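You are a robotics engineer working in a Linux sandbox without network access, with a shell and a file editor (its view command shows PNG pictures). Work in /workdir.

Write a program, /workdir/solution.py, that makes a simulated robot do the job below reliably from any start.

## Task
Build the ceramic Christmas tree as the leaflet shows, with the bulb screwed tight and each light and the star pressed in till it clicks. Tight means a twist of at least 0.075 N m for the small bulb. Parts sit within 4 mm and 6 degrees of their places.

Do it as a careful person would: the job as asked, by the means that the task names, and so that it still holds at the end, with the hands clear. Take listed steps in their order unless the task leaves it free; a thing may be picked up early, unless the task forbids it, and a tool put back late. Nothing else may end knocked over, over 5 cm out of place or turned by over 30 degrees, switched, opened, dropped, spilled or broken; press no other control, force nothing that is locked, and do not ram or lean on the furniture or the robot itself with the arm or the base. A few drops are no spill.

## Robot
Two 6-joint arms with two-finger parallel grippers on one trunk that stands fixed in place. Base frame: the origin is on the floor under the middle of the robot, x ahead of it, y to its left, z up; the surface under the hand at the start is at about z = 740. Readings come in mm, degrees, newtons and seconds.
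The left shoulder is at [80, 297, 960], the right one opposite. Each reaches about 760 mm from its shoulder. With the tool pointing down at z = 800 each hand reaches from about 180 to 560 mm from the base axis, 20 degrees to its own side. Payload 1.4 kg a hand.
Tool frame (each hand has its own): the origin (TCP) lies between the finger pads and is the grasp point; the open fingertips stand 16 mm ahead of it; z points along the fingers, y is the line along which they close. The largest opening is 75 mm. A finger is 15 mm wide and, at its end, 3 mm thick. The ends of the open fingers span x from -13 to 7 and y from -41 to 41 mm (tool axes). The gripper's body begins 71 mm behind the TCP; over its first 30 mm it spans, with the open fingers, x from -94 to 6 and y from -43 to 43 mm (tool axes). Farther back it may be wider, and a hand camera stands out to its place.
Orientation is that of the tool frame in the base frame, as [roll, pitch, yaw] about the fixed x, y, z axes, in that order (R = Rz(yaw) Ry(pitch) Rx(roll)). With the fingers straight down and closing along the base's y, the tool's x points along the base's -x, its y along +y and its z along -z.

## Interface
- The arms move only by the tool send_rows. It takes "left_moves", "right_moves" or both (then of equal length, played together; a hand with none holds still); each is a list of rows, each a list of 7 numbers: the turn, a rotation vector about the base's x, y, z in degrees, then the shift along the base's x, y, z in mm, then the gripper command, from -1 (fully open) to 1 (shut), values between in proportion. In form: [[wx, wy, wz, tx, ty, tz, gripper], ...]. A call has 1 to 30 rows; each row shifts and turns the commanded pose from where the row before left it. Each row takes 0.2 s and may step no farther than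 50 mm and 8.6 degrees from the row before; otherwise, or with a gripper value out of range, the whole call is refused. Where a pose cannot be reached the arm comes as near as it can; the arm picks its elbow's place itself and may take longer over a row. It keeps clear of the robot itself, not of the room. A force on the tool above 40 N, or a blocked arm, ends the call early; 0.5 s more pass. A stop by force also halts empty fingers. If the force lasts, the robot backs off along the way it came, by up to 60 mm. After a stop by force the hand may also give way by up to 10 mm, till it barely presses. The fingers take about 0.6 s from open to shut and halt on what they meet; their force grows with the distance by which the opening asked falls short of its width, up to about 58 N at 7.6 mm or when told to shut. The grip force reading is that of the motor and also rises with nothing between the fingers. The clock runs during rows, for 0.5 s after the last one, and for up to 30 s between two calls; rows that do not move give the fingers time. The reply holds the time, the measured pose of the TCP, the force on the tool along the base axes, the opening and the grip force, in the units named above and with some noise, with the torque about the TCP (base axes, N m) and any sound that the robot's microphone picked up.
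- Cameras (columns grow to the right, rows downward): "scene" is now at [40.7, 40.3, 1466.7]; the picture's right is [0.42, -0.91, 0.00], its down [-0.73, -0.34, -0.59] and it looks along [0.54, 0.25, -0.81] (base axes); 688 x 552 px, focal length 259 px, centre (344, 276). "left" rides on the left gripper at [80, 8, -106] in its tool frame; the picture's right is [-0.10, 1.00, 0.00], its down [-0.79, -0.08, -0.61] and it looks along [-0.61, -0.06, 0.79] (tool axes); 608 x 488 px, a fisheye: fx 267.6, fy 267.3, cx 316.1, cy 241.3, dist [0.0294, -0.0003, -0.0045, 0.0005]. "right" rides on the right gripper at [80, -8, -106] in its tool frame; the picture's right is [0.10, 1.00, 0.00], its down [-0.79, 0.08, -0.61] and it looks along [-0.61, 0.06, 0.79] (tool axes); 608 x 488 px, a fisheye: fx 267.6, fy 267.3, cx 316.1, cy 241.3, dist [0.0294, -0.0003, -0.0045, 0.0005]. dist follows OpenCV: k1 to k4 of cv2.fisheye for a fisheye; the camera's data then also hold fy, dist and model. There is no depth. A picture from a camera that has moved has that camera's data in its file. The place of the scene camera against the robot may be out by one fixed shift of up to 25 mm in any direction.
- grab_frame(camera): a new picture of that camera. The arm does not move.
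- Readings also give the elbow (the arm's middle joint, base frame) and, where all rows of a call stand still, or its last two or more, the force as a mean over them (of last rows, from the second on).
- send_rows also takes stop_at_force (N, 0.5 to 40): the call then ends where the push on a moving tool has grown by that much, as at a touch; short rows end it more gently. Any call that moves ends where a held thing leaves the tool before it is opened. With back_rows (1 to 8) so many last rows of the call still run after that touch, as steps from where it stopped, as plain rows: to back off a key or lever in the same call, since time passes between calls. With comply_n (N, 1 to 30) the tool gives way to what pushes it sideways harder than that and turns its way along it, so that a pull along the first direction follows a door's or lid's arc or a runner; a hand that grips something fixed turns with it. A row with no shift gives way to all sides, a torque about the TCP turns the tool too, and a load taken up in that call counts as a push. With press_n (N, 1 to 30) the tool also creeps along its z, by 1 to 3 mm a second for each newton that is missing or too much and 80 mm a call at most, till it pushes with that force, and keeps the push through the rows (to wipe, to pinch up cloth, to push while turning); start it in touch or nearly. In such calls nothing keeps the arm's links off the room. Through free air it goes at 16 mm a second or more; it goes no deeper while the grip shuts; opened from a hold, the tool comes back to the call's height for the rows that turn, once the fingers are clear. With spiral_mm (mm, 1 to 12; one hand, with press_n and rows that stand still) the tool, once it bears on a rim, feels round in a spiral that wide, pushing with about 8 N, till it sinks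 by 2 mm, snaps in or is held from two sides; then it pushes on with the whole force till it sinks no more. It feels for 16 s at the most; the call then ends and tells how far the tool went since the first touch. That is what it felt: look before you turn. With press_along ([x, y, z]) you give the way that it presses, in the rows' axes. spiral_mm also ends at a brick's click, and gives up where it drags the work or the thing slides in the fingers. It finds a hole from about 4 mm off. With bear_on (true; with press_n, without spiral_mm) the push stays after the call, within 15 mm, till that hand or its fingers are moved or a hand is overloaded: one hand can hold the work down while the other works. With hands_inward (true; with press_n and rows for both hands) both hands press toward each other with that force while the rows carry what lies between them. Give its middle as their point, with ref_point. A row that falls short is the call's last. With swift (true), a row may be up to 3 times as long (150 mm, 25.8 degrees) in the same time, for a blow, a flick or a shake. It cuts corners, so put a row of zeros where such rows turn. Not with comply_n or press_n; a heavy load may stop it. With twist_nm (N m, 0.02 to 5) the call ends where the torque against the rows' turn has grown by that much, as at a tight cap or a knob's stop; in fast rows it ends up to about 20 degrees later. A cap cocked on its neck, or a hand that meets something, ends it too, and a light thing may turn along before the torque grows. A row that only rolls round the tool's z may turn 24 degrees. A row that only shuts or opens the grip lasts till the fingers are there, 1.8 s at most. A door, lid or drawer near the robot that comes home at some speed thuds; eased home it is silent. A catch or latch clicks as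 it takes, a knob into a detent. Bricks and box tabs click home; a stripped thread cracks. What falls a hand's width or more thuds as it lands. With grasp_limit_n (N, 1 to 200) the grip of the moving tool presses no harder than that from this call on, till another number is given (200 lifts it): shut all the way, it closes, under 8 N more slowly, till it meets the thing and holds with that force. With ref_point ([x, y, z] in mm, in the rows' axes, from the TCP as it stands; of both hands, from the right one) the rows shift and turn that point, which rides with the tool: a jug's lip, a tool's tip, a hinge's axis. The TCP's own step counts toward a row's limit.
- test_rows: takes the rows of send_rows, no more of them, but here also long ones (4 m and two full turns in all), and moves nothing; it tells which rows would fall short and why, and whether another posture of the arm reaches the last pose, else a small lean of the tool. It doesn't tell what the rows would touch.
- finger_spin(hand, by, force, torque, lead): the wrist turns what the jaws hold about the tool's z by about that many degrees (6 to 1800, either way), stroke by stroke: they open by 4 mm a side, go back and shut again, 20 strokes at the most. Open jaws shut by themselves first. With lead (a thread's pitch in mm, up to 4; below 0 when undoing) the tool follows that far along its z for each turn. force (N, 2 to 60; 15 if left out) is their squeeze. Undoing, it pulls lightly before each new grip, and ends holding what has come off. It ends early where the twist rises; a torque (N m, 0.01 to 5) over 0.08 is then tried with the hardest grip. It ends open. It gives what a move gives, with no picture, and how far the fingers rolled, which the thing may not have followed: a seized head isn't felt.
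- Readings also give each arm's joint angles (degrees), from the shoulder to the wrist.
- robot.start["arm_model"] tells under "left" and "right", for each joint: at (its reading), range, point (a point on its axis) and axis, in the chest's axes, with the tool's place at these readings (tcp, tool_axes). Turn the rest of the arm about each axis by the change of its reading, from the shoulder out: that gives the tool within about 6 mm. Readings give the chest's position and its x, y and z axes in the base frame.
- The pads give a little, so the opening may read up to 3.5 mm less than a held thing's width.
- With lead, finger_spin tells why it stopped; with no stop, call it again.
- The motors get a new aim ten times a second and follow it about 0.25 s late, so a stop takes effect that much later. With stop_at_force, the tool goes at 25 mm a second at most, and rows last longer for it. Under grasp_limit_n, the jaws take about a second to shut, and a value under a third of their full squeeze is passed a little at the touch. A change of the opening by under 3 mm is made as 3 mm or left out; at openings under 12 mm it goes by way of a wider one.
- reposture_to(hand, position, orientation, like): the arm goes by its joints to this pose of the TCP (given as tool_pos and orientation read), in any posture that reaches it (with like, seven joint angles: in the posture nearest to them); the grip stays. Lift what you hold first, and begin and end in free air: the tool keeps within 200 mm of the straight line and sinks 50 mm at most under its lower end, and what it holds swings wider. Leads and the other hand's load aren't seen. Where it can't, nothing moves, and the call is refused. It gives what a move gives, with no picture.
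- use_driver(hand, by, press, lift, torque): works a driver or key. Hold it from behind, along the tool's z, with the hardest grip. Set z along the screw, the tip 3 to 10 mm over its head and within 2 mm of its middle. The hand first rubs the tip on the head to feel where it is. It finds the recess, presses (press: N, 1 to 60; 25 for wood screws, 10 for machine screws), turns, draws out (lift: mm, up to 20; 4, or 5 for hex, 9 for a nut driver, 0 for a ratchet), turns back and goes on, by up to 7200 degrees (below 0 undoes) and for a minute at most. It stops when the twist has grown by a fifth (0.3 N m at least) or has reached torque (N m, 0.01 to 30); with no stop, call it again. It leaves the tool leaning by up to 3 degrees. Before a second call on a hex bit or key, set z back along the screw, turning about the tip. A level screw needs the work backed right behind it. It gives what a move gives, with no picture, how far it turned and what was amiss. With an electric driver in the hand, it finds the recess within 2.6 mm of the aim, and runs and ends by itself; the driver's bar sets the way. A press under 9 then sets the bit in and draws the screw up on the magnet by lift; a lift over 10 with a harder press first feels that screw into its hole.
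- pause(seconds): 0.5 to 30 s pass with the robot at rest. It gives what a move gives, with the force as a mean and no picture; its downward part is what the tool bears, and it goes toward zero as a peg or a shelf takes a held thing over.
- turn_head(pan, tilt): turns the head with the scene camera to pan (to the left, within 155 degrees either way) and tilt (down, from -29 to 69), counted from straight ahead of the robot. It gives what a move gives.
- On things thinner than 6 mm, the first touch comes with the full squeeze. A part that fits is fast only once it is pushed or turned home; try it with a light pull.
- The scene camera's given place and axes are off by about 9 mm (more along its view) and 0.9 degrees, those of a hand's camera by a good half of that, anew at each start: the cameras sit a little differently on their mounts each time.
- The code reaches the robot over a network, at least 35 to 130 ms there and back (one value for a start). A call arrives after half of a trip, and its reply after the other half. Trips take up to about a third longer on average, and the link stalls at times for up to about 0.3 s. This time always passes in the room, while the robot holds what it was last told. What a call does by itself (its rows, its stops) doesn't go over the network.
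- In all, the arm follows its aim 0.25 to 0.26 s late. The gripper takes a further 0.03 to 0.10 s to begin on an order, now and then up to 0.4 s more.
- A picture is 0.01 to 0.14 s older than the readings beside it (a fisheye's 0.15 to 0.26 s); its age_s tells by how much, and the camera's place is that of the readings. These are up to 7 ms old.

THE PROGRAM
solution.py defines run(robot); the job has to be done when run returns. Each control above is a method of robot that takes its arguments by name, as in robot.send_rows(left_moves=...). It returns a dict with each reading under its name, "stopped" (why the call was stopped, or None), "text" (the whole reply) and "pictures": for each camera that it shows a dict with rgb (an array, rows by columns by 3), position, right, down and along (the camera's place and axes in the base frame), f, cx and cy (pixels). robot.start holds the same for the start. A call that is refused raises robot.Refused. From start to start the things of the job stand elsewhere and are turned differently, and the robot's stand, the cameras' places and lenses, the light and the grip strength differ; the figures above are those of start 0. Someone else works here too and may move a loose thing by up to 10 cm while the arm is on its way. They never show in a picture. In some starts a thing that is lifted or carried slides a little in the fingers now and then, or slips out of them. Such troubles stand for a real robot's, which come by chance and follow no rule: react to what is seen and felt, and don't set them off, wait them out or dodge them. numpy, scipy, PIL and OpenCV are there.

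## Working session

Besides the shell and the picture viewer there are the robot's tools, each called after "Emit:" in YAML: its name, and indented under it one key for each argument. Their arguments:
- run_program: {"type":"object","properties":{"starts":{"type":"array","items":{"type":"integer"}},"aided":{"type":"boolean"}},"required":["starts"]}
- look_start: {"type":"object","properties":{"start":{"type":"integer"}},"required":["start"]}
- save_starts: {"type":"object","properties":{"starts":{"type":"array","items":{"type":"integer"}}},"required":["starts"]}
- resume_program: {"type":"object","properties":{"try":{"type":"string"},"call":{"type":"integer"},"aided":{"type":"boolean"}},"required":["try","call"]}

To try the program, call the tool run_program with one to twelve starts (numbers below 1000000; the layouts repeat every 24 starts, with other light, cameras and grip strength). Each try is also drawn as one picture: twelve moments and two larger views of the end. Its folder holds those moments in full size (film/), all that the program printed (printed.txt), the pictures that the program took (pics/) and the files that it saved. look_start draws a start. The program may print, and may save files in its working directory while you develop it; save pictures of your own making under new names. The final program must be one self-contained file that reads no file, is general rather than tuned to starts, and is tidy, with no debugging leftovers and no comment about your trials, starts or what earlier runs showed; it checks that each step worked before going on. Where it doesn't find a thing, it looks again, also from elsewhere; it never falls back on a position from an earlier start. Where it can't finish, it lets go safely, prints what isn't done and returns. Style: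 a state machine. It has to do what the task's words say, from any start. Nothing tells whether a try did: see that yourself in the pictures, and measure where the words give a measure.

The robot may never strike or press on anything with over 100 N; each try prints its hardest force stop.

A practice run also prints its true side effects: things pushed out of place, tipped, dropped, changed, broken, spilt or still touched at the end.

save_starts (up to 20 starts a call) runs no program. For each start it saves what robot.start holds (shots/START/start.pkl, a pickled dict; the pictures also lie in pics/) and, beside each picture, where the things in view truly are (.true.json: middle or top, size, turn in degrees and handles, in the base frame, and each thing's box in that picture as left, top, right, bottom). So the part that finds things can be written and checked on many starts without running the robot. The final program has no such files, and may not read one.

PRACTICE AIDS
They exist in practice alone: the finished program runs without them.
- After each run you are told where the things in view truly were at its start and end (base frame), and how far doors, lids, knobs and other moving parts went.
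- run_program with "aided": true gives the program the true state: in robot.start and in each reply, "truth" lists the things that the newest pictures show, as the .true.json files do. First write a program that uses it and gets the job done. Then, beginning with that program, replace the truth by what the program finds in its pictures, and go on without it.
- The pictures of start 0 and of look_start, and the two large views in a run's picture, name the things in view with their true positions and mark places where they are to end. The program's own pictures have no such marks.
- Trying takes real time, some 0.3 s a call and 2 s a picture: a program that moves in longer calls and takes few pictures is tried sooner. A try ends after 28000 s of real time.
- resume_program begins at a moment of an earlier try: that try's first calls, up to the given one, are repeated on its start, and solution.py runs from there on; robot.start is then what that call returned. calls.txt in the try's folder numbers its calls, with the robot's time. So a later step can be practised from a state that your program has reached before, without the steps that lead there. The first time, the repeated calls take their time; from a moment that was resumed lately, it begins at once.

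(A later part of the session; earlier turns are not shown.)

```bash
cd /workdir/dev; cat src/58_hands.py
```

```text
# ---------------------------------------------------------------- handling

# What the two cameras aim at: the colour and shape for the setting hand's camera, then for the watching one.
SOCKET_MARKS = (("white", SOCKET), ("dark", SOCKET_HOLE))
WELL_MARKS = (("dark", WELL),) * 2
STEM_MARKS = (("dark", lathe([(-14, 9.2), (0, 9.2)])),) * 2


class Guide:
    """Both cameras' sight of a mouth, and of the end of the piece that the right hand is to put into it."""

    def __init__(self, rig, mouth, marks):
        self.rig, self.marks, self.near_mouth, self.far_mouth, self.bias = rig, marks, mouth, mouth, np.zeros(3)

    def offset(self):
        """The way from the end of the piece to the mouth."""
        arm, piece = self.rig.right, self.rig.right.held
        near, far = self.rig.look(arm), self.rig.look(self.rig.left)
        end, axes = near.tool_at + near.tool_axes @ arm.held_at, near.tool_axes @ arm.held_axes
        parts = np.zeros(4)
        self.near_mouth, parts[0] = sight(near, *self.marks[0], self.near_mouth, 10)
        self.far_mouth, parts[1] = sight(far, *self.marks[1], self.far_mouth, 2.5)
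        near_end, parts[2] = sight(near, piece.end_colour, piece.end, end, 10, axes)
        expected = near_end + self.far_mouth - self.near_mouth
        if piece.kind == "bulb":
            far_end, parts[3] = sight_end(far, piece, expected + self.bias, axes, (2, 4, 7, 12))
        else:
            far_end, axes = sight_held(far, piece, expected + self.bias, axes, near.tool_axes[:, 1])
            far_end, parts[3] = sight_end(far, piece, far_end, axes, (1.0,))
        if parts.min() < 0.45:
            raise Trouble(f"the {piece.name} and its place are not seen well enough")
        if axes[2, 2] < np.cos(np.radians(10.5)):
            raise Trouble(f"the {piece.name} hangs askew in the fingers")
        arm.held_at, self.bias = near.tool_axes.T @ (near_end - near.tool_at), far_end - expected
        return crossing(near, self.near_mouth, far, self.far_mouth) - crossing(near, near_end, far, far_end)

    def depth(self):
        """How far below the mouth the end of the piece lies."""
        view = self.rig.look(self.rig.right)
        end = view.tool_at + view.tool_axes @ self.rig.right.held_at
        seen, part = sight(view, *self.marks[0], np.r_[end[:2], self.near_mouth[2]], 10)
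        return seen[2] - end[2] if part > 0.45 and apart(seen, end) < 2.5 else 0.0


class Hands:
    """Taking, putting, turning and pressing things, each with its check."""

    def __init__(self, rig, scene):
        self.rig, self.scene, self.left, self.right = rig, scene, rig.left, rig.right

    def check_place(self, thing, arm, within):
        """Look whether a thing still lies as was planned for. Returns by how much it has turned."""
        was = copy.copy(thing)
        if not find_again(self.rig.look(arm), self.scene, thing):
            raise Trouble(f"the {thing.name} is not where it was")
        turned = 0.0
        if isinstance(thing, Piece):
            turned = wrap(thing.yaw - was.yaw, 360 if thing.lying else 180) + 90 * (thing.lying != was.lying)
        if abs(turned) > 15 or apart(thing.middle, was.middle) > within:
            raise Moved(f"the {thing.name} lies otherwise than was thought")
        return turned

    def take(self, thing, grasp, look=True):
        """Look at a thing from just above it, come down and shut the fingers on it."""
        rig, arm = self.rig, grasp.arm
        rig.leave_tree(arm)
        self.scene.failures.append((thing.middle, grasp))
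        pose = thing.grasp(grasp.yaw, grasp.pitch, grasp.slide)
        rig.make_way(arm, rig.track(arm, [pose], arm.home))
        if arm.gap < max(grasp.gap, 50) - 3:
            rig.jaws(arm, max(grasp.gap, 50))
        rig.hover(arm, pose, RISE, 35)
        yaw = grasp.yaw + (self.check_place(thing, arm, 12) if look else 0.0)
        if arm.solve(*thing.grasp(yaw, grasp.pitch, grasp.slide), arm.q, 1.2) is None:
            raise Moved(f"the {thing.name} lies farther off than was thought")
        if arm.gap > grasp.gap + 3:
            rig.jaws(arm, grasp.gap)
        rig.descend(arm, *thing.grasp(yaw, grasp.pitch, grasp.slide), 30, 10, free=isinstance(thing, Tier))
        if arm.force[2] > 7:
            rig.shift(arm, (arm.force[2] - 4) / 5 * UP)
        hold = holding(thing, grasp._replace(yaw=yaw))
        endwise = isinstance(thing, Piece) and hold.yaw % 180 == 90
        rig.jaws(arm, 0, 15 if endwise else 30 if thing.kind == "bulb" else 200)
        odd = endwise or (isinstance(thing, Piece) and grasp.slide)
        if not (2.0 < arm.gap < grasp.gap - 4 if odd else -5 < arm.gap - thing.width < 3):
            raise Trouble(f"the {thing.name} is not well in the fingers")
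        self.scene.failures.pop()
        arm.take_up(thing, hold)

    @staticmethod
    def check_grip(arm):
        if arm.gap < 2.0:
            raise Trouble(f"the {arm.held.name} has left the fingers")

    def lift(self, arm, by=RISE):
        arm.weight = arm.held.weight
        self.rig.shift(arm, by * UP)
        self.check_grip(arm)

    def lay(self, arm, laid):
        """Lay the held piece down."""
        piece, (position, rotation) = arm.held, laying(laid, arm.hold)
        bulk = placed(arm.bulk, position, rotation)
        position = position + max(laid.middle[2] - laid.radius - (bulk[:, 2] - bulk[:, 3]).min() - 1, 0) * UP
        self.rig.hover(arm, (position, rotation), RISE)
        self.check_grip(arm)
        self.rig.descend(arm, position, rotation, 30, 10, free=False)
        piece.foot, piece.axes, piece.shape = laid.foot, laid.axes, laid.shape
        self.rig.release(arm, max(arm.hold.gap, 24))

    def put_down(self, arm):
        """Lower what is held till it touches, and let go."""
        rows = {arm.name + "_moves": [[0, 0, 0, 0, 0, -12, arm.grip]] * 30}
        self.rig.call("send_rows", stop_at_force=4, **rows)
        arm.aim, arm.push = arm.q.copy(), None
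        self.rig.release(arm, 75)

    def move(self, piece, grasp, laid):
        self.take(piece, grasp)
        self.lift(grasp.arm)
        self.lay(grasp.arm, laid)

    def rake(self, piece, stroke):
        """Lay the shut fingers flat on a piece and roll it nearer."""
        rig, arm, (position, rotation) = self.rig, stroke.arm, stroke.pose
        rig.leave_tree(arm)
        rig.jaws(arm, 0)
        rig.hover(arm, stroke.pose, RISE)
        self.check_place(piece, arm, 10)
        rig.descend(arm, position, rotation, 30, 6, free=False)
        rig.follow(arm, rig.track(arm, [(position + k / 4 * stroke.pull, rotation) for k in range(1, 5)], arm.q), 2.5)
        rig.shift(arm, RISE * UP, 6)
        if not find_again(rig.look(arm), self.scene, piece):
            raise Trouble(f"the {piece.name} has rolled out of sight")

    def check_hang(self):
        """Look how the tier hangs in the left hand: it may have slid in the fingers."""
        arm, seen, view = self.left, copy.copy(self.left.held), self.rig.look(self.left)
        foot, noise = view.tool_at + view.tool_axes @ arm.held_at, np.array([1.0, 1.0, 3.5])
        seen.foot, seen.level, seen.axes = foot, foot[2], turn([0, 0, bearing(view.tool_axes @ arm.held_axes[:, 0])])
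        if fit_tier(view, seen, 15) > 2:
            arm.held_at = arm.held_at + view.tool_axes.T @ (seen.foot - foot - np.clip(seen.foot - foot, -noise, noise))

    def stand(self, foot, yaw, rise):
        """Set the held tier or base on a place. Returns how much higher than expected it has come to rest."""
        rig, arm, tier = self.rig, self.left, self.left.held
        pose = arm.holding_upright(foot, yaw)
        rig.hover(arm, pose, rise)
        self.check_grip(arm)
        rig.descend(arm, pose[0] + 18 * UP, pose[1], rise - 18, 10)
        if tier.count:
            self.check_hang()
        rig.descend(arm, *arm.holding_upright(foot, yaw), 18, 5, free=False)
        arm.weight = 0.0
        rig.press(arm, 1)
        rig.press(arm, 3)
        tier.foot, tier.axes = np.array(foot), turn([0, 0, bearing(arm.pose()[1] @ arm.held_axes[:, 0])])
        rig.ease(arm)
        return arm.where(arm.held_at)[2] - foot[2]

    def swing(self, tier, socket, station, side=90):
        """Take a stacked tier by its collar and turn it till a socket points to the station.

        The hand ends with its heading so many degrees to the side of the station.
        """
        rig, arm = self.rig, self.left

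        def due():
            return wrap(station - tier.yaw - 360 * socket / tier.count)

        for _ in range(5):
            for most in (185, 160, 135):
                start = np.clip(side - due(), 50, most)
                if arm.solve(*tier.grasp(station + start, HOLDING_PITCH, 38)) is not None:
                    break
            self.take(tier, Grasp(arm, station + start, HOLDING_PITCH, tier.berth))
            by = np.clip(due(), side - start - 10, side - start + 10)
            poses = [tier.grasp(station + start + by * k, HOLDING_PITCH, 2)
                     for k in np.linspace(0, 1, 3 + int(abs(by) / 10))]
            angles = rig.track(arm, poses, arm.q)
            rig.make_way(arm, angles[::2])
            if abs(by) > 1:
                arm.weight = tier.weight
                rig.follow(arm, angles, 20, 2, 1.5)
                arm.weight = 0.0
                tier.axes = turn([0, 0, bearing(arm.pose()[1] @ arm.held_axes[:, 0])])
            if abs(due()) < 5:
                return
        raise Trouble(f"the {tier.name} does not turn")

    def screw(self, torque):
        """Take the bulb anew from above and give it a turn. Returns whether that was stopped by the given twist."""
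        rig, arm, base = self.rig, self.left, self.scene.base
        rotation = attitude(bearing(base.foot - arm.foot))
        rig.make_way(arm, rig.track(arm, [(base.foot + 74 * UP, rotation)], arm.home))
        rig.hover(arm, (base.foot + 74 * UP, rotation), 50, 40)
        rig.jaws(arm, 50)
        if not find_again(rig.look(arm), self.scene, base):
            raise Trouble("the base is not where it was")
        self.scene.carry_along(base)
        rig.descend(arm, base.foot + 74 * UP, rotation, 35)
        if not 16 < rig.jaws(arm, 0, 15) < 25:
            self.scene.fitted.clear()
            raise Trouble("the bulb does not stand in its socket")
        reply = rig.call("finger_spin", hand=arm.name, by=360, force=15, torque=torque, lead=2)
        arm.aim = arm.q.copy()
        rig.jaws(arm, 50)
        rig.shift(arm, (base.foot[2] + 124 - arm.pose()[0][2]) * UP)
        rig.pin(arm)
        return "twist" in (reply["stopped"] or "")

    def insert(self, mouth, yaw, marks):
        """Sink the piece in the right hand into a mouth that the left camera has found. Returns the way to it.

        It comes down a little short of the mouth and slides on under a light push, till it drops in.
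        """
        rig, arm, piece, short = self.rig, self.right, self.right.held, -heading(yaw)
        position, rotation = arm.holding_upright(mouth, yaw)
        rig.hover(arm, (position, rotation), 18, insist=False)
        self.check_grip(arm)
        guide, leeways, rig.clicked = Guide(rig, mouth, marks), itertools.cycle(either_way(1.2)), False
        position, leeway = arm.pose()[0], next(leeways)
        for attempt in range(12):
            miss, slack = guide.offset() - leeway * short, 0.1 * min(attempt, 6)
            ahead, aside, below = miss @ turn([0, 0, yaw])
            position = position + (miss + 4 * UP + short) * (1.0 if attempt < 2 else 0.6)
            if attempt and abs(ahead - 1) < 1.1 + slack and abs(aside) < 0.55 + slack and -8 < below < -1:
                rig.drive(arm, arm.held_at, [(miss + short + 0.5 * UP, 0.1), (miss + short - 0.5 * UP, 3),
                                             (miss + 0.3 * short - 6 * UP, 3)])
                depth = guide.depth()
                if 1.2 < depth <= 2.4:
                    rig.drive(arm, arm.held_at, [(miss - 7 * UP, 6)])
                    depth = guide.depth()
                if rig.clicked or depth > 2.4:
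                    return miss
                rig.ease(arm)
                leeway = next(leeways)
            rig.descend(arm, position, rotation, 12)
        raise Trouble(f"the {piece.name} does not find its way in")

    def click(self, way):
        """Press the piece in the right hand home, ever harder till it is heard to click."""
        for stages in ([(7, 11), (10, 16)], [(12, 19)], [(13, 22)], [(15, 22)]):
            self.rig.drive(self.right, self.right.held_at, [(way - depth * UP, force) for depth, force in stages])
            if self.rig.clicked:
                return
        raise Trouble(f"the {self.right.held.name} does not click")

    def watch(self, mouth, station, skew=0):
        """The left camera's view of a mouth from the side, from where it leaves room for the right hand's piece."""
        rig, arm, right, setting = self.rig, self.left, self.right, attitude(station + 180, 55)
        angles = rig.track(right, [(mouth + rise * UP - setting @ PAD, setting) for rise in (50, 25)], right.home)
        obstacles = self.scene.obstacles(right.held).plus(arm=np.vstack([right.body(q, 25) for q in angles]))
        rig.jaws(arm, 75)
        for distance, side, pitch in itertools.product((225, 250, 275), either_way(15, 30), (50, 40, 30, 20)):
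            rotation = attitude(station + 90 + side + skew, pitch)
            camera = mouth - distance * heading(station + 90 + side + skew) + 0.36 * distance * UP
            q = arm.solve(camera - rotation @ arm.mount()[0], rotation, spare=3)
            if q is not None and obstacles.room(arm.body(q)) > 18:
                rig.go(arm, q)
                return rig.look(arm)
        raise Trouble("the left camera finds no place to watch from")
```

```bash
cd /workdir/dev; cat src/30_rig.py; cat src/10_geometry.py
```

```text
# ---------------------------------------------------------------- motion

class Trouble(Exception):
    """A step went wrong in a way that a new attempt may mend."""


class Moved(Trouble):
    """A thing was seen to lie otherwise than was planned for."""


Push = collections.namedtuple("Push", "start lag point by")
ASIDE = ((50, 0), (40, 60), (0, 70), (130, 20), (110, 130), (230, 90))  # ways round things: up, and toward the foot


class Rig:
    """Both arms and their cameras, driven in true coordinates and clear of what the scene holds."""

    def __init__(self, robot, scene):
        self.robot, self.scene, self.clicked = robot, scene, False
        self.left, self.right = Arm("left", robot.start), Arm("right", robot.start)
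        self.arms = (self.left, self.right)

    def other(self, arm):
        return self.right if arm is self.left else self.left

    def call(self, control, **arguments):
        """Use one of the robot's controls and take in the reply."""
        try:
            reply = getattr(self.robot, control)(**arguments)
        except self.robot.Refused as refusal:
            raise Trouble(f"{control} was refused: {refusal}")
        if "left_tool_pos" in reply:
            for arm in self.arms:
                arm.read(reply)
        self.clicked |= any("heard" in line and ("snap" in line or "click" in line)
                            for line in reply["text"].splitlines())
        return reply

    def look(self, arm):
        return View(self.call("grab_frame", camera=arm.name)["pictures"][arm.name], arm)

    def send(self, arm, aims, still, **options):
        """Lead the arm's aim through joint angles, one row each. Returns why it was stopped, or None."""
        poses = [arm.forward(q) for q in [arm.aim, *aims]]
        rows = [[*map(float, turn_of(b[1] @ a[1].T)), *map(float, b[0] - a[0]), arm.grip]
                for a, b in zip(poses, poses[1:] + poses[-1:] * still)]
        for first in range(0, len(rows), 30):
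            reply = self.call("send_rows", **{arm.name + "_moves": rows[first:first + 30]}, **options)
            if reply["stopped"] or "out of reach" in reply["text"]:
                arm.aim, arm.push = arm.q.copy(), None
                return reply["stopped"] or "out of reach"
        arm.aim = np.array([arm.aim, *aims][-1])
        return None

    def play(self, arm, aims, still=2, **options):
        """The same, but an arm that has met something goes back the way it came, and any stop is trouble."""
        way = [arm.aim, *aims]
        fault = self.send(arm, aims, still, **options)
        if fault:
            passed = way[:np.argmin([np.linalg.norm(q - arm.q) for q in way])][::-1]
            if passed and "left the tool" not in fault:
                self.send(arm, self.steps(arm, arm.q, passed[0], 15.0) + passed[1:], 2)
            raise Trouble(f"the {arm.name} arm was stopped: {fault}")

    @staticmethod
    def steps(arm, a, b, speed, ease=1.0):
        """Joint angles from a to b, in steps of at most speed mm that shrink toward the end with an ease over 1."""
        count = 1
        while True:
            path = [b + (a - b) * (1 - k / count) ** ease for k in range(count + 1)]
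            poses = [arm.forward(q) for q in path]
            worst = max(max(np.linalg.norm(u[0] - v[0]) / speed,
                            np.linalg.norm(turn_of(u[1] @ v[1].T)) / min(8.0, speed / 3))
                        for u, v in zip(poses, poses[1:]))
            if worst <= 1:
                return path[1:]
            count = max(count + 1, int(count * worst))

    def lead(self, arm, angles, sides, speed, still=2, ease=1.0):
        """Bring the motors through the given angles, aiming past each by its lag to that side and for the load."""
        aims = [arm.aim]
        for k, (q, side) in enumerate(zip(angles, sides)):
            goal = q + np.where(side > 0, arm.lag[1], arm.lag[-1]) * np.abs(side)
            goal += arm.torques(q, arm.weight * UP) / STIFFNESS
            aims += self.steps(arm, aims[-1], goal, speed, ease if k == len(angles) - 1 else 1.0)
        self.play(arm, aims[1:], still)

    def follow(self, arm, angles, speed, still=2, ease=1.0):
        sides = [np.clip((b - a) / DEAD_BAND, -1, 1) for a, b in zip([arm.q, *angles], angles)]
        self.lead(arm, angles, sides, speed, still, ease)

    @staticmethod
    def track(arm, poses, q):
        """Motor angles along true poses that follow each other closely."""
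        angles = []
        for position, rotation in poses:
            q = arm.solve(position, rotation, q)
            if q is None:
                raise Trouble(f"a pose lies out of the {arm.name} arm's reach")
            angles.append(q)
        return angles

    def shift(self, arm, by, speed=12.0):
        """Move the tool along a straight line, which at the end of its reach bends toward the arm's foot."""
        position, rotation = arm.pose()
        ways = [by + back * unit(np.r_[(arm.foot - position)[:2], 0]) for back in (0, 8, 20, 40)]
        by = next((way for way in ways if arm.solve(position + way, rotation, arm.q) is not None), by)
        shares = np.linspace(0, 1, 2 + int(np.linalg.norm(by) / 15))[1:]
        self.follow(arm, self.track(arm, [(position + k * by, rotation) for k in shares], arm.q), speed, 1)

    def descend(self, arm, position, rotation, drop, speed=8.0, free=True):
        """Come straight down on a pose. Each joint arrives from the same side every time, which makes it exact.

        Where the tool ends in free air, what it falls short by is learnt as the joints' lag.
        """
        heights = np.linspace(drop, 0, 2 + int(drop / 15))
        angles = self.track(arm, [(position + h * UP, rotation) for h in heights], arm.q)
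        side = np.where(angles[-1] - angles[-2] < -0.5 * DEAD_BAND, -1, 1)
        angles = [q - 1.5 * side * DEAD_BAND * h / drop for q, h in zip(angles, heights)]
        self.lead(arm, angles[:1] + angles, [-side] + [side] * len(heights), speed)
        if free:
            for way, lag in arm.lag.items():
                lag += np.where(side == way, 0.4 * np.clip(angles[-1] - arm.q, -1, 1), 0)

    def drive(self, arm, point, stages, speed=10.0):
        """Go through stages of a shift from where the push began and a downward force on a point of the tool.

        The aim runs ahead by what motors and links give under that force, so the tool keeps its line and its lean.
        """
        if arm.push is None:
            arm.push = Push(arm.q.copy(), arm.aim - arm.q, point, np.zeros(3))
        position, rotation = arm.pose(arm.push.start)
        aims = [arm.aim]
        for by, force in stages:
            begin, q = self.track(arm, [(position, rotation), (position + by, rotation)], arm.push.start)
            goal = arm.push.start + arm.push.lag + q - begin
            goal += arm.torques(q, -force * UP, point) * (1 / STIFFNESS + YIELD)
            aims += self.steps(arm, aims[-1], goal, speed if force > 5 or not force else 4.0)
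        arm.push = arm.push._replace(by=np.array(by))
        self.play(arm, aims[1:], 1)

    def press(self, arm, force, point=PAD):
        """Bear down on a point of the tool just where it has come to stand."""
        arm.push = Push(arm.q - YIELD * (arm.aim - arm.q) * STIFFNESS, 0.0, point, np.zeros(3))
        self.drive(arm, point, [(np.zeros(3), force)])

    def ease(self, arm):
        """Take a push off."""
        if arm.push:
            self.drive(arm, arm.push.point, [(arm.push.by, 0)], 15.0)
        arm.push = None

    def jaws(self, arm, gap, force=200.0):
        """Open or shut the fingers to a gap, pressing no harder than force. Returns the gap reached."""
        arm.grip = float(np.clip(1 - gap / 37.5, -1, 1))
        if self.send(arm, [], 4, grasp_limit_n=force):
            self.play(arm, [], 4, grasp_limit_n=force)
        return arm.gap

    def release(self, arm, gap, back=0.0):
        """Take any push off, open the fingers and draw them away."""
        self.ease(arm)
        self.jaws(arm, gap)
        arm.let_go()
        self.shift(arm, 30 * UP - back * arm.pose()[1][:, 2], 15)

    def leave_tree(self, arm):
        """Let go of the tree, if that is what the hand holds."""
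        if isinstance(arm.held, Tier) and arm.held.stacked:
            self.release(arm, arm.held.berth)

    def route(self, arm, goal, obstacles):
        """Joint angles by way of which the arm comes clear to a goal, or None."""
        nodes = [arm.q, goal, self.rest(arm)]
        for q, far in ((arm.q, goal), (goal, arm.q)):
            position, rotation = arm.pose(q)
            inward, onward = unit(np.r_[(arm.foot - position)[:2], 0]), np.r_[(arm.pose(far)[0] - position)[:2], 0]
            ways = [up * UP + back * inward for up, back in ASIDE]
            nodes += [arm.solve(position + way, rotation, q) for way in [*ways, 0.5 * onward]]
            nodes.append(np.r_[q[0], self.rest(arm)[1:]])
        nodes = [q for q in nodes if q is not None]
        bodies = [arm.body(q) for q in nodes]
        rooms = [obstacles.room(body) for body in bodies[:2]]

        def length(a, b):
            return np.linalg.norm((a - b)[:, :3], axis=1).max()

        def clear(i, j):
            for share in np.linspace(1, 0, 2 + int(length(bodies[i], bodies[j]) / 15), endpoint=False):
                body = arm.body(nodes[i] + share * (nodes[j] - nodes[i]))
                needed = min(25, *[room - 3 + 0.1 * length(body, end) for room, end in zip(rooms, bodies)])
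                if obstacles.room(body) < needed:
                    return False
            return True

        queue, reached = [(0.0, 0.0, [0])], set()
        while queue:
            _, cost, path = heapq.heappop(queue)
            if path[-1] in reached or (len(path) > 1 and not clear(*path[-2:])):
                continue
            if path[-1] == 1:
                return [nodes[k] for k in path[1:]]
            reached.add(path[-1])
            for k in set(range(len(nodes))) - reached:
                further = cost + 20 + length(bodies[path[-1]], bodies[k])
                heapq.heappush(queue, (further + length(bodies[k], bodies[1]), further, path + [k]))
        return None

    @staticmethod
    def rest(arm):
        """Motor angles at which the arm is out of the other's way."""
        yaw = 35 * arm.side
        return arm.solve(np.r_[arm.foot[:2], 1010] + 250 * heading(yaw), attitude(yaw, 15))

    def park(self, arm):
        if isinstance(arm.held, Piece):
            raise Trouble(f"the hand with the {arm.held.name} is in the other's way")
        self.go(arm, self.rest(arm), insist=False)

    def reset(self, arm):
        self.park(arm)
        self.pin(arm)

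    def pin(self, arm):
        """Give the arm its aim outright: a stop or a spin leaves it unknown where exactly the aim lies."""
        position, rotation = arm.forward(arm.aim)
        self.call("reposture_to", hand=arm.name, position=position.tolist(),
                  orientation=Rotation.from_matrix(rotation).as_euler("xyz", degrees=True).tolist(),
                  like=np.insert(arm.aim, 2, 0).tolist())

    def make_way(self, arm, angles):
        """Park the other arm if it stands where this one is to be."""
        other = self.other(arm)
        if min(between_arms(arm.body(q), other.body(other.q)) for q in angles) < 25:
            self.park(other)

    def go(self, arm, goal, insist=True):
        """Travel to the given motor angles. To insist is to park the other arm where that is needed."""
        other = self.other(arm)
        self.leave_tree(arm)
        obstacles = self.scene.obstacles(arm.held, other.held if isinstance(other.held, Piece) else None)
        if insist:
            self.make_way(arm, [goal])
        path = self.route(arm, goal, obstacles.plus(arm=other.body(other.q)))
        if path is None and insist:
            self.park(other)
            path = self.route(arm, goal, obstacles.plus(arm=other.body(other.q)))
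        if path is None:
            raise Trouble(f"the {arm.name} arm finds no clear way")
        self.follow(arm, path, 30.0 if arm.held else 45.0, 5, ease=1.8)

    def hover(self, arm, pose, *rises, insist=True):
        """Travel to a place straight above a pose, by the first of the rises that is within reach."""
        rise = next((rise for rise in rises if arm.solve(pose[0] + rise * UP, pose[1]) is not None), rises[-1])
        self.go(arm, self.track(arm, [(pose[0] + rise * UP, pose[1])], arm.home)[0], insist)

    def vantages(self, arm, target, distances, yaws=either_way(25, 50, 80), pitches=(15, 30, 0, 45)):
        """Motor angles at which the camera has a free view of a target below the fingers."""
        obstacles = self.scene.obstacles(arm.held)
        screens = Obstacles(obstacles.things, [])
        for distance, yaw, pitch in itertools.product(distances, yaws, pitches):
            rotation = attitude(bearing(target - arm.foot) + yaw, pitch)
            camera = target - distance * unit(rotation @ [-0.22, 0, 1])
            q = arm.solve(camera - rotation @ arm.mount()[0], rotation, spare=7)
            if q is not None and obstacles.room(arm.body(q)) > 25:
                if screens.room(balls(((*camera, 0), (*(target + 70 * unit(camera - target)), 0), 15))) > 0:
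                    yield q

    def view(self, arm, target, distances, **choice):
        """A picture of a target, or None where no vantage is free."""
        for q in self.vantages(arm, np.asarray(target, float), distances, **choice):
            self.go(arm, q)
            return self.look(arm)
        return None
import collections
import copy
import heapq
import itertools

import cv2
import numpy as np
from scipy.spatial.distance import cdist
from scipy.spatial.transform import Rotation

# ---------------------------------------------------------------- geometry

UP = np.array([0.0, 0.0, 1.0])
TABLE = 740.0


def turn(vector):
    """Rotation matrix of a rotation vector in degrees."""
    return cv2.Rodrigues(np.radians(np.asarray(vector, float)))[0]


def turn_of(matrix):
    """Rotation vector, in degrees, of a rotation matrix."""
    return Rotation.from_matrix(matrix).as_rotvec(degrees=True)


def unit(v):
    v = np.asarray(v, float)
    return v / np.linalg.norm(v, axis=-1, keepdims=True)


def cross(a, b):
    return np.array([a[1] * b[2] - a[2] * b[1], a[2] * b[0] - a[0] * b[2], a[0] * b[1] - a[1] * b[0]])


def heading(degrees):
    return np.array([np.cos(np.radians(degrees)), np.sin(np.radians(degrees)), 0.0])


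def bearing(v):
    return float(np.degrees(np.arctan2(v[1], v[0])))


def apart(a, b):
    """Distance between two places as seen from above."""
    return float(np.hypot(a[0] - b[0], a[1] - b[1]))


def wrap(angle, period=360.0):
    return (angle + period / 2) % period - period / 2


def either_way(*sizes):
    return [0] + [sign * size for size in sizes for sign in (1, -1)]


def frame_along(axis):
    """Some rotation whose z is the given axis."""
    axis = unit(axis)
    x = unit(cross(np.eye(3)[np.argmin(np.abs(axis))], axis))
    return np.array([x, cross(axis, x), axis]).T


def attitude(yaw, pitch=0.0, roll=0.0):
    """Tool rotation: fingers down, leaned toward the heading yaw by pitch, the camera trailing."""
    return turn([0, 0, yaw]) @ turn([0, -pitch, 0]) @ turn([roll, 0, 0]) @ np.diag([-1.0, 1.0, -1.0])


def least_squares(residual, x, step, rounds=5):
    """Gauss-Newton with forward differences of the given steps."""
    x = np.array(x, float)
    for _ in range(rounds):
        r = residual(x)
        jac = np.array([residual(x + e) - r for e in np.diag(step)]).T
        x = x - step * np.linalg.lstsq(jac, r, rcond=None)[0]
    return x, residual(x)
```

```bash
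cd /workdir/dev; cat src/50_find.py
```

```text
# ---------------------------------------------------------------- finding things

LEAST_TINT = {"red": 0.19, "yellow": 0.2, "blue": 0.24, "gold": 0.25, "green": 0.1}


def coloured(rgb, colour):
    """Which pixels are of a colour."""
    red, green, blue = np.moveaxis(rgb, -1, 0)
    top = rgb.max(-1) + 15
    if colour == "cream":
        return (top > 110) & (red - blue < 0.2 * top) & ((red - blue > 0.045 * top) | (top > 255))
    if colour == "gold":
        return (tint(rgb, "gold") > 0.15 * top) & (tint(rgb, "yellow") > 0.07 * top) & (red > green)
    return (tint(rgb, colour) > LEAST_TINT[colour] * top) & ((red > green) | (colour != "yellow"))


def patches(view, colour):
    """The pixels of each patch of a colour."""
    mask = coloured(cv2.GaussianBlur(view.rgb, (0, 0), 0.8), colour).astype(np.uint8)
    mask = cv2.morphologyEx(mask, cv2.MORPH_CLOSE, np.ones((3, 3), np.uint8))
    count, labels, stats, _ = cv2.connectedComponentsWithStats(mask)
    return [np.argwhere(labels == k)[:, ::-1].astype(float) for k in range(1, count)
            if 12 < stats[k, cv2.CC_STAT_AREA] < 6000]


def within_sight(view, scene, place):
    """Whether a place lies on the table, near the camera, and is no part of what the leaflet shows."""
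    way = np.linspace(place, view.at, 10)
    return (170 < place[0] < 830 and -540 < place[1] < 950 and np.linalg.norm(place - view.at) < 520
            and not (scene.leaflet and scene.leaflet.distance(way).min() < -10))


def refine(view, piece, reach, swing):
    """The piece moved along what it rests on, by up to reach, and turned by up to swing, onto its edges."""
    points, normals = outline(view, piece.shape, piece.foot, piece.axes)
    moves = [[reach, 0, 0], [0, reach, 0]] + [np.cross(np.radians(swing) * UP, points - piece.middle)] * (swing > 0)
    shares, score, part = fit_edges(view, piece.colour, points, normals, np.broadcast_arrays(points, *moves)[1:])
    spin = turn(UP * swing * shares[-1])
    middle = piece.middle + np.r_[reach * shares[:2], 0]
    fitted = copy.copy(piece)
    fitted.foot, fitted.axes = middle + spin @ (piece.foot - piece.middle), spin @ piece.axes
    fitted.view, fitted.score, fitted.part = view, score, part
    fitted.quality = part ** 4 / np.linalg.norm(middle - view.at)
    return fitted


def best_fit(view, guesses, reach, swing):
    """The best of the guesses, each laid onto the edges, or None if none has edges nearly all round."""
    fits = [refine(view, guess, reach, swing * (guess.lying or guess.kind == "star")) for guess in guesses]
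    best = max(fits, key=lambda fit: fit.score)
    return refine(view, best, 1.5, 5 * (best.lying or best.kind == "star")) if best.part > 0.6 else None


def covered(view, piece):
    """How many pixels the piece would cover."""
    return cv2.contourArea(cv2.convexHull(view.project(piece.foot + piece.shape[-1] @ piece.axes.T).astype(np.float32)))


def loose_patches(view, scene, colour, others=()):
    """The patches of a colour near by, but for those of the tree and of other things: pixels, level and places."""
    known = [tier.socket(k) + 10 * UP for tier in scene.tiers for k in tier.filled]
    known = view.project(np.array(known + [piece.middle for piece in [*scene.fitted, *others]]).reshape(-1, 3))
    for pixels in patches(view, colour):
        level = level_at(scene.board, view.on_level(pixels.mean(0), BOARD_TOP + 6))
        points = view.on_level(pixels, level + 6)
        if within_sight(view, scene, points.mean(0)) and not np.any(cdist(known, pixels) < 5):
            yield pixels, level, points


def lights_in(view, scene, colours=COLOURS):
    """The loose lights in a picture: lying on the table or the board, or standing in the board."""
    holes, found = on_board(scene.board, BOARD_HOLES), []
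    for colour in colours:
        for pixels, level, points in loose_patches(view, scene, colour, scene.loose("star")):
            middle, yaw = points.mean(0), bearing(np.linalg.eigh(np.cov(points[:, :2].T))[1][:, 1])
            guesses = [Piece.laid(colour, middle - 2 * heading(way), way, level) for way in (yaw, yaw + 180)]
            waist = view.on_level(pixels.mean(0), BOARD_TOP + 11)
            guesses += [Piece.stood(colour, hole) for hole in holes if apart(hole, waist) < 9]
            if 0.45 < len(pixels) / covered(view, guesses[0]) < 2.4:
                found.append(best_fit(view, guesses, 4, 20))
    return [light for light in found if light is not None and light.part > 0.7]


def bulbs_in(view, scene):
    """What may be the bulb in a picture: a brass cap with cream glass beside it."""
    found = []
    for pixels in patches(view, "gold"):
        level = level_at(scene.board, view.on_level(pixels.mean(0), BOARD_TOP + 12))
        points = view.on_level(pixels, level + 12)
        cap = points.mean(0)
        if not (within_sight(view, scene, cap) and 2 < np.ptp(points, axis=0).max() < 24):
            continue
        yaws = np.arange(0, 360, 10)
        lanes = [[cap + s * heading(yaw) + side * heading(yaw + 90) for s in range(14, 38, 4)
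                  for side in (-19, -4, 0, 4, 19)] for yaw in yaws]
        cream = coloured(view.sample(np.array(lanes)).reshape(len(yaws), -1, 5, 3).mean(1), "cream")
        score = cream[:, 1:4].sum(1) - cream[:, [0, 4]].sum(1)
        if score.max() >= 2:
            yaw = bearing(sum(heading(yaw) for yaw in yaws[score == score.max()]))
            found.append(best_fit(view, [Piece.laid("bulb", cap + 20 * heading(yaw), yaw, level)], 6, 20))
    return [bulb for bulb in found if bulb is not None and bulb.part > 0.75]


def stars_in(view, scene):
    """What may be the star in a picture: standing in the board or, once the yellow lights are gone, lying."""
    hole, found = on_board(scene.board, STAR_HOLE), []
    if np.linalg.norm(hole - view.at) < 450:
        found.append(best_fit(view, [Piece.stood("star", hole, yaw) for yaw in range(0, 180, 30)], 4, 20))
    for pixels, level, points in loose_patches(view, scene, "yellow") if scene.tiers[-1].stacked else []:
        if 25 < np.ptp(points, axis=0).max() < 80:
            guesses = [Piece.laid("star", view.on_level(pixels.mean(0), level + height) + 4 * heading(yaw), yaw, level,
                                  on_edge) for on_edge, height in ((False, 5), (True, 16)) for yaw in range(0, 360, 24)]
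            found += [star for star in [best_fit(view, guesses, 4, 15)] if star and star.part > 0.8]
    return [star for star in found if star is not None]


def gather(sightings):
    """Sightings of the same piece as one group, the best of each first."""
    groups = []
    for piece in sorted(sightings, key=lambda piece: -piece.quality):
        for group in groups:
            if apart(piece.middle, group[0].middle) < (24 if piece.kind == group[0].kind else 10):
                group += [piece] * (piece.kind == group[0].kind)
                break
        else:
            groups.append([piece])
    return groups


def solid(views, colour, level):
    """Map of how deep each place on a level lies inside things of a colour, by all pictures, and those places."""
    votes, step = 0, 4
    for view in views:
        rgb, points = view.plan(np.array([500.0, 300.0, level]), 660, step)
        mask = cv2.morphologyEx(coloured(cv2.blur(rgb, (2, 2)), colour).astype(np.uint8), cv2.MORPH_CLOSE,
                                cv2.getStructuringElement(cv2.MORPH_ELLIPSE, (7, 7))) > 0
        near = np.linalg.norm(points - view.at, axis=2) < 650
        votes = votes + near * np.where(mask, 1.0, -1.5 * (rgb.min(2) > 95))
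    x, y = points[..., 0], points[..., 1]
    inside = (votes > 0) & (x > 230) & (x < 900) & (y > -350) & (y < 900)
    return step * cv2.distanceTransform(inside.astype(np.uint8), cv2.DIST_L2, 5), points


def discs(views, colour, level, leaflet=None):
    """Middles and radii of the round things of a colour that cross a level, largest first."""
    depth, points = solid(views, colour, level)
    if leaflet is not None:
        depth[leaflet._replace(half=np.add(leaflet.half, (10, 100)), lean=0).distance(points) < 0] = 0
    found = []
    while depth.max() > 20:
        radius = depth.max()
        peak = points[np.unravel_index(depth.argmax(), depth.shape)]
        distance = np.linalg.norm(points - peak, axis=2)
        found.append((points[(distance < 15) & (depth > radius - 4)].mean(0), radius))
        depth[distance < 1.3 * radius + 25] = 0
    return found


def find_leaflet(views):
    """The box that the leaflet stands in, from the straight front edge of the largest stretch of paper. Or None."""
    depth, points = solid(views, "cream", TABLE)
    _, labels, stats, _ = cv2.connectedComponentsWithStats((depth > 12).astype(np.uint8))
    for label in 1 + np.argsort(-stats[1:, cv2.CC_STAT_AREA]):
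        columns = np.nonzero((labels == label).any(0))[0]
        front = points[(labels == label).argmax(0)[columns], columns]
        lines = [(yaw, np.abs((front - point) @ heading(yaw)) < 5) for yaw in range(-24, 25) for point in front[::8]]
        yaw, near = max(lines, key=lambda line: line[1].sum())
        along = front[near] @ heading(yaw + 90)
        if near.sum() > 45 and front[near, 0].mean() > 480:
            middle = (front[near] @ heading(yaw)).mean() + 134, (along.min() + along.max()) / 2, 1030
            return Box(turn([0, 0, yaw]) @ middle, yaw, (150, np.ptp(along) / 2 + 20), 0.35)
    return None


def open_sockets(view, middle, reach):
    """Middles of the empty white sockets whose mouths lie about level with middle."""
    step = 0.6
    rgb, points = view.plan(middle, reach, step)
    white = rgb.min(2)
    ring = np.array([cv2.filter2D(white, -1, disc(6.2, step, 4.2, k)) for k in range(6)])
    hole = cv2.filter2D(white, -1, disc(2.6, step))
    rough = (ring.min(0) - hole) / (ring.max(0) + 20)
    fine = (cv2.filter2D(white, -1, disc(6.0, step, 3.4)) - hole) / (ring.max(0) + 20)
    likely = (rough > 0.1) & (ring.min(0) > 90) & (ring.min(0) > 0.7 * ring.max(0))
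    likely = cv2.dilate(likely.astype(np.uint8), np.ones((3, 3), np.uint8))
    return peaks(np.where(likely > 0, fine, 0).astype(np.float32), points, 0.12, 9)


def fit_tier(view, tier, reach):
    """Place a tier by its sockets and the lights in them, within reach of where it was. Returns how many were seen."""
    level = tier.foot[2] + tier.mouth
    marks = list(open_sockets(view, tier.foot + tier.mouth * UP, tier.ring + reach + 10))
    if tier.filled:
        for pixels in patches(view, tier.colour):
            guess = Piece.stood(tier.colour, view.on_level(pixels.mean(0), level + 12) - 11 * UP)
            if abs(apart(guess.foot, tier.foot) - tier.ring) < reach + 5 and len(pixels) > 0.6 * covered(view, guess):
                light = refine(view, guess, 4, 0)
                marks += [np.r_[light.foot[:2], level]] * int(light.part > 0.7)
    marks, period, best = np.array(marks).reshape(-1, 3), 360 / tier.count, None
    for (a, b), half in itertools.product(itertools.permutations(marks, 2), np.radians([period / 2, period])):
        if abs(apart(a, b) / (2 * tier.ring * np.sin(half)) - 1) < 0.1:
            middle = (a + b) / 2 + cross(UP, b - a) / 2 / np.tan(half)
            yaw = tier.yaw + wrap(bearing(a - middle) - tier.yaw, period)
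            radius = apart(a, middle)
            distance = cdist(marks, [middle + radius * heading(yaw + period * k) for k in range(tier.count)])
            near = distance.min(1) < 5
            merit = near.sum() - apart(middle, tier.foot) / 100 - abs(radius - tier.ring) / 10
            if apart(middle, tier.foot) < reach and (not best or merit > best[0]):
                best = merit, middle, yaw, view.project(marks[near]), distance.argmin(1)[near]
    if best is None:
        return 0
    _, middle, yaw, pixels, numbers = best

    def residual(x):
        mouths = tier.mouths()[numbers] @ turn([0, 0, x[3]]).T + x[:3]
        return np.r_[(view.project(mouths) - pixels).ravel() / 0.5, (x[2] - tier.level) / 2.5]

    x, _ = least_squares(residual, [*middle[:2], tier.foot[2], yaw], np.full(4, 0.05))
    tier.foot, tier.axes = x[:3], turn([0, 0, x[3]])
    return len(numbers)


def fit_base(view, base, reach):
    """Place the base by the inner rim of its collar. Returns whether that was seen."""
    top = base.foot + base.height * UP
    points, normals = outline(view, WELL, top)
    shares, _, part = fit_edges(view, "dark", points, normals, [[reach, 0, 0], [0, reach, 0]])
    if part > 0.6:
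        base.foot = base.foot + np.r_[reach * shares, 0]
    return part > 0.6


def pieces_in(view, scene, kind):
    if kind in COLOURS:
        return lights_in(view, scene, [kind])
    return bulbs_in(view, scene) if kind == "bulb" else stars_in(view, scene)


def find_again(view, scene, thing):
    """Place a thing anew by a close picture, also where it has been moved meanwhile. Returns whether it was seen."""
    if thing is scene.base:
        return fit_base(view, thing, 10) and fit_base(view, thing, 2)
    if isinstance(thing, Tier):
        return (fit_tier(view, thing, 20) or fit_tier(view, thing, 115)) and fit_tier(view, thing, 6) > 0
    if not thing.lying:
        foot, part = sight(view, thing.colour, thing.shape, thing.foot, 14, thing.axes)
        if part > 0.7:
            thing.foot = foot
            return True
    others = [piece for piece in scene.loose(thing.kind) if piece is not thing]
    seen = [piece for piece in pieces_in(view, scene, thing.kind) if apart(piece.middle, thing.middle) < 130
            and all(apart(piece.middle, other.middle) > 20 for other in others)]
    if all(apart(piece.middle, thing.middle) > 12 for piece in seen):
        seen += [piece for piece in [best_fit(view, [thing], 8, 15)] if piece and piece.part > 0.8]
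    if seen:
        nearest = min(seen, key=lambda piece: apart(piece.middle, thing.middle))
        thing.foot, thing.axes, thing.shape = nearest.foot, nearest.axes, nearest.shape
    return bool(seen)


def find_board(views, board):
    """The board as the picture with most of its holes shows it, near where it was."""
    middle = on_board(board, BOARD_MIDDLE)
    near = sorted(views, key=lambda view: np.linalg.norm(view.at - middle))[:4]
    matches = [match for match in [match_board(dark_holes(view, middle, 240)) for view in near] if match]
    return max(matches, key=lambda match: len(match[0]))[2] if matches else board


def nearest(views, thing):
    return sorted(views, key=lambda view: np.linalg.norm(view.at - thing.foot))[:4]


def find_base(views, base, leaflet):
    """Place the base, unless it is hidden."""
    before = base.foot
    for middle, radius in sorted(discs(views, "cream", 758, leaflet), key=lambda disc: abs(disc[1] - 68)):
        base.foot = np.r_[middle[:2], TABLE]
        if 45 < radius < 85 and middle[1] < 650 and any(fit_base(view, base, 16) for view in nearest(views, base)):
            return
    base.foot = before


def find_tiers(views, scene):
    """Place the tiers that are still to be stacked: on the table, or on the tree if the next one has fallen there."""
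    green, tree = discs(views, "green", 762, scene.leaflet), scene.base.foot
    for tier in [tier for tier in scene.tiers if not tier.stacked]:
        size = 0.78 * tier.ring
        places = [np.r_[middle[:2], TABLE] for middle, radius in sorted(green, key=lambda disc: abs(disc[1] - size))
                  if abs(radius - size) < 14 and (tree is None or apart(middle, tree) > 110)]
        if tree is not None and tier is scene.next_tier:
            places.append(np.r_[tree[:2], tier.seat])
        for place in places:
            tier.foot, tier.level = place, place[2]
            if any(fit_tier(view, tier, 30) > 1 for view in nearest(views, tier)):
                break
        else:
            tier.foot = None


def find_pieces(views, scene):
    """List the loose pieces."""
    scene.pieces = []
    for kind in {"star", "bulb"} - {piece.kind for piece in scene.fitted}:
        groups = gather([piece for view in views for piece in pieces_in(view, scene, kind)])
        scene.pieces += [max(groups, key=len)[0]] if groups else []
    for group in gather([light for view in views for light in lights_in(view, scene)]):
        light = next((light for light in group if not light.lying and light.part > 0.9), group[0])
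        free = all(apart(light.middle, tier.foot) > 0.8 * tier.ring for tier in scene.rounds()) and all(
            min(apart(light.foot, star.foot), apart(light.middle, star.foot)) > 20 for star in scene.loose("star"))
        if free and (len(group) > 1 or light.part > 0.85):
            scene.pieces.append(light)


def take_stock(scene, views):
    """Fill the scene with what a set of pictures shows. The tree itself is looked at from close by, as work goes on."""
    scene.board, scene.leaflet = find_board(views, scene.board), scene.leaflet or find_leaflet(views)
    if scene.top is scene.base:
        find_base(views, scene.base, scene.leaflet)
    find_tiers(views, scene)
    find_pieces(views, scene)
    if scene.extent is None:
        corners = on_board(scene.board, BOARD_MIDDLE + [(*(BOARD_HALF * [i, j]), 0) for i in (-1, 1) for j in (-1, 1)])
        seen = np.vstack([corners, *[thing.foot for thing in scene.rounds() + scene.pieces]])
        scene.extent = seen[:, :2].min(0), seen[:, :2].max(0)
```

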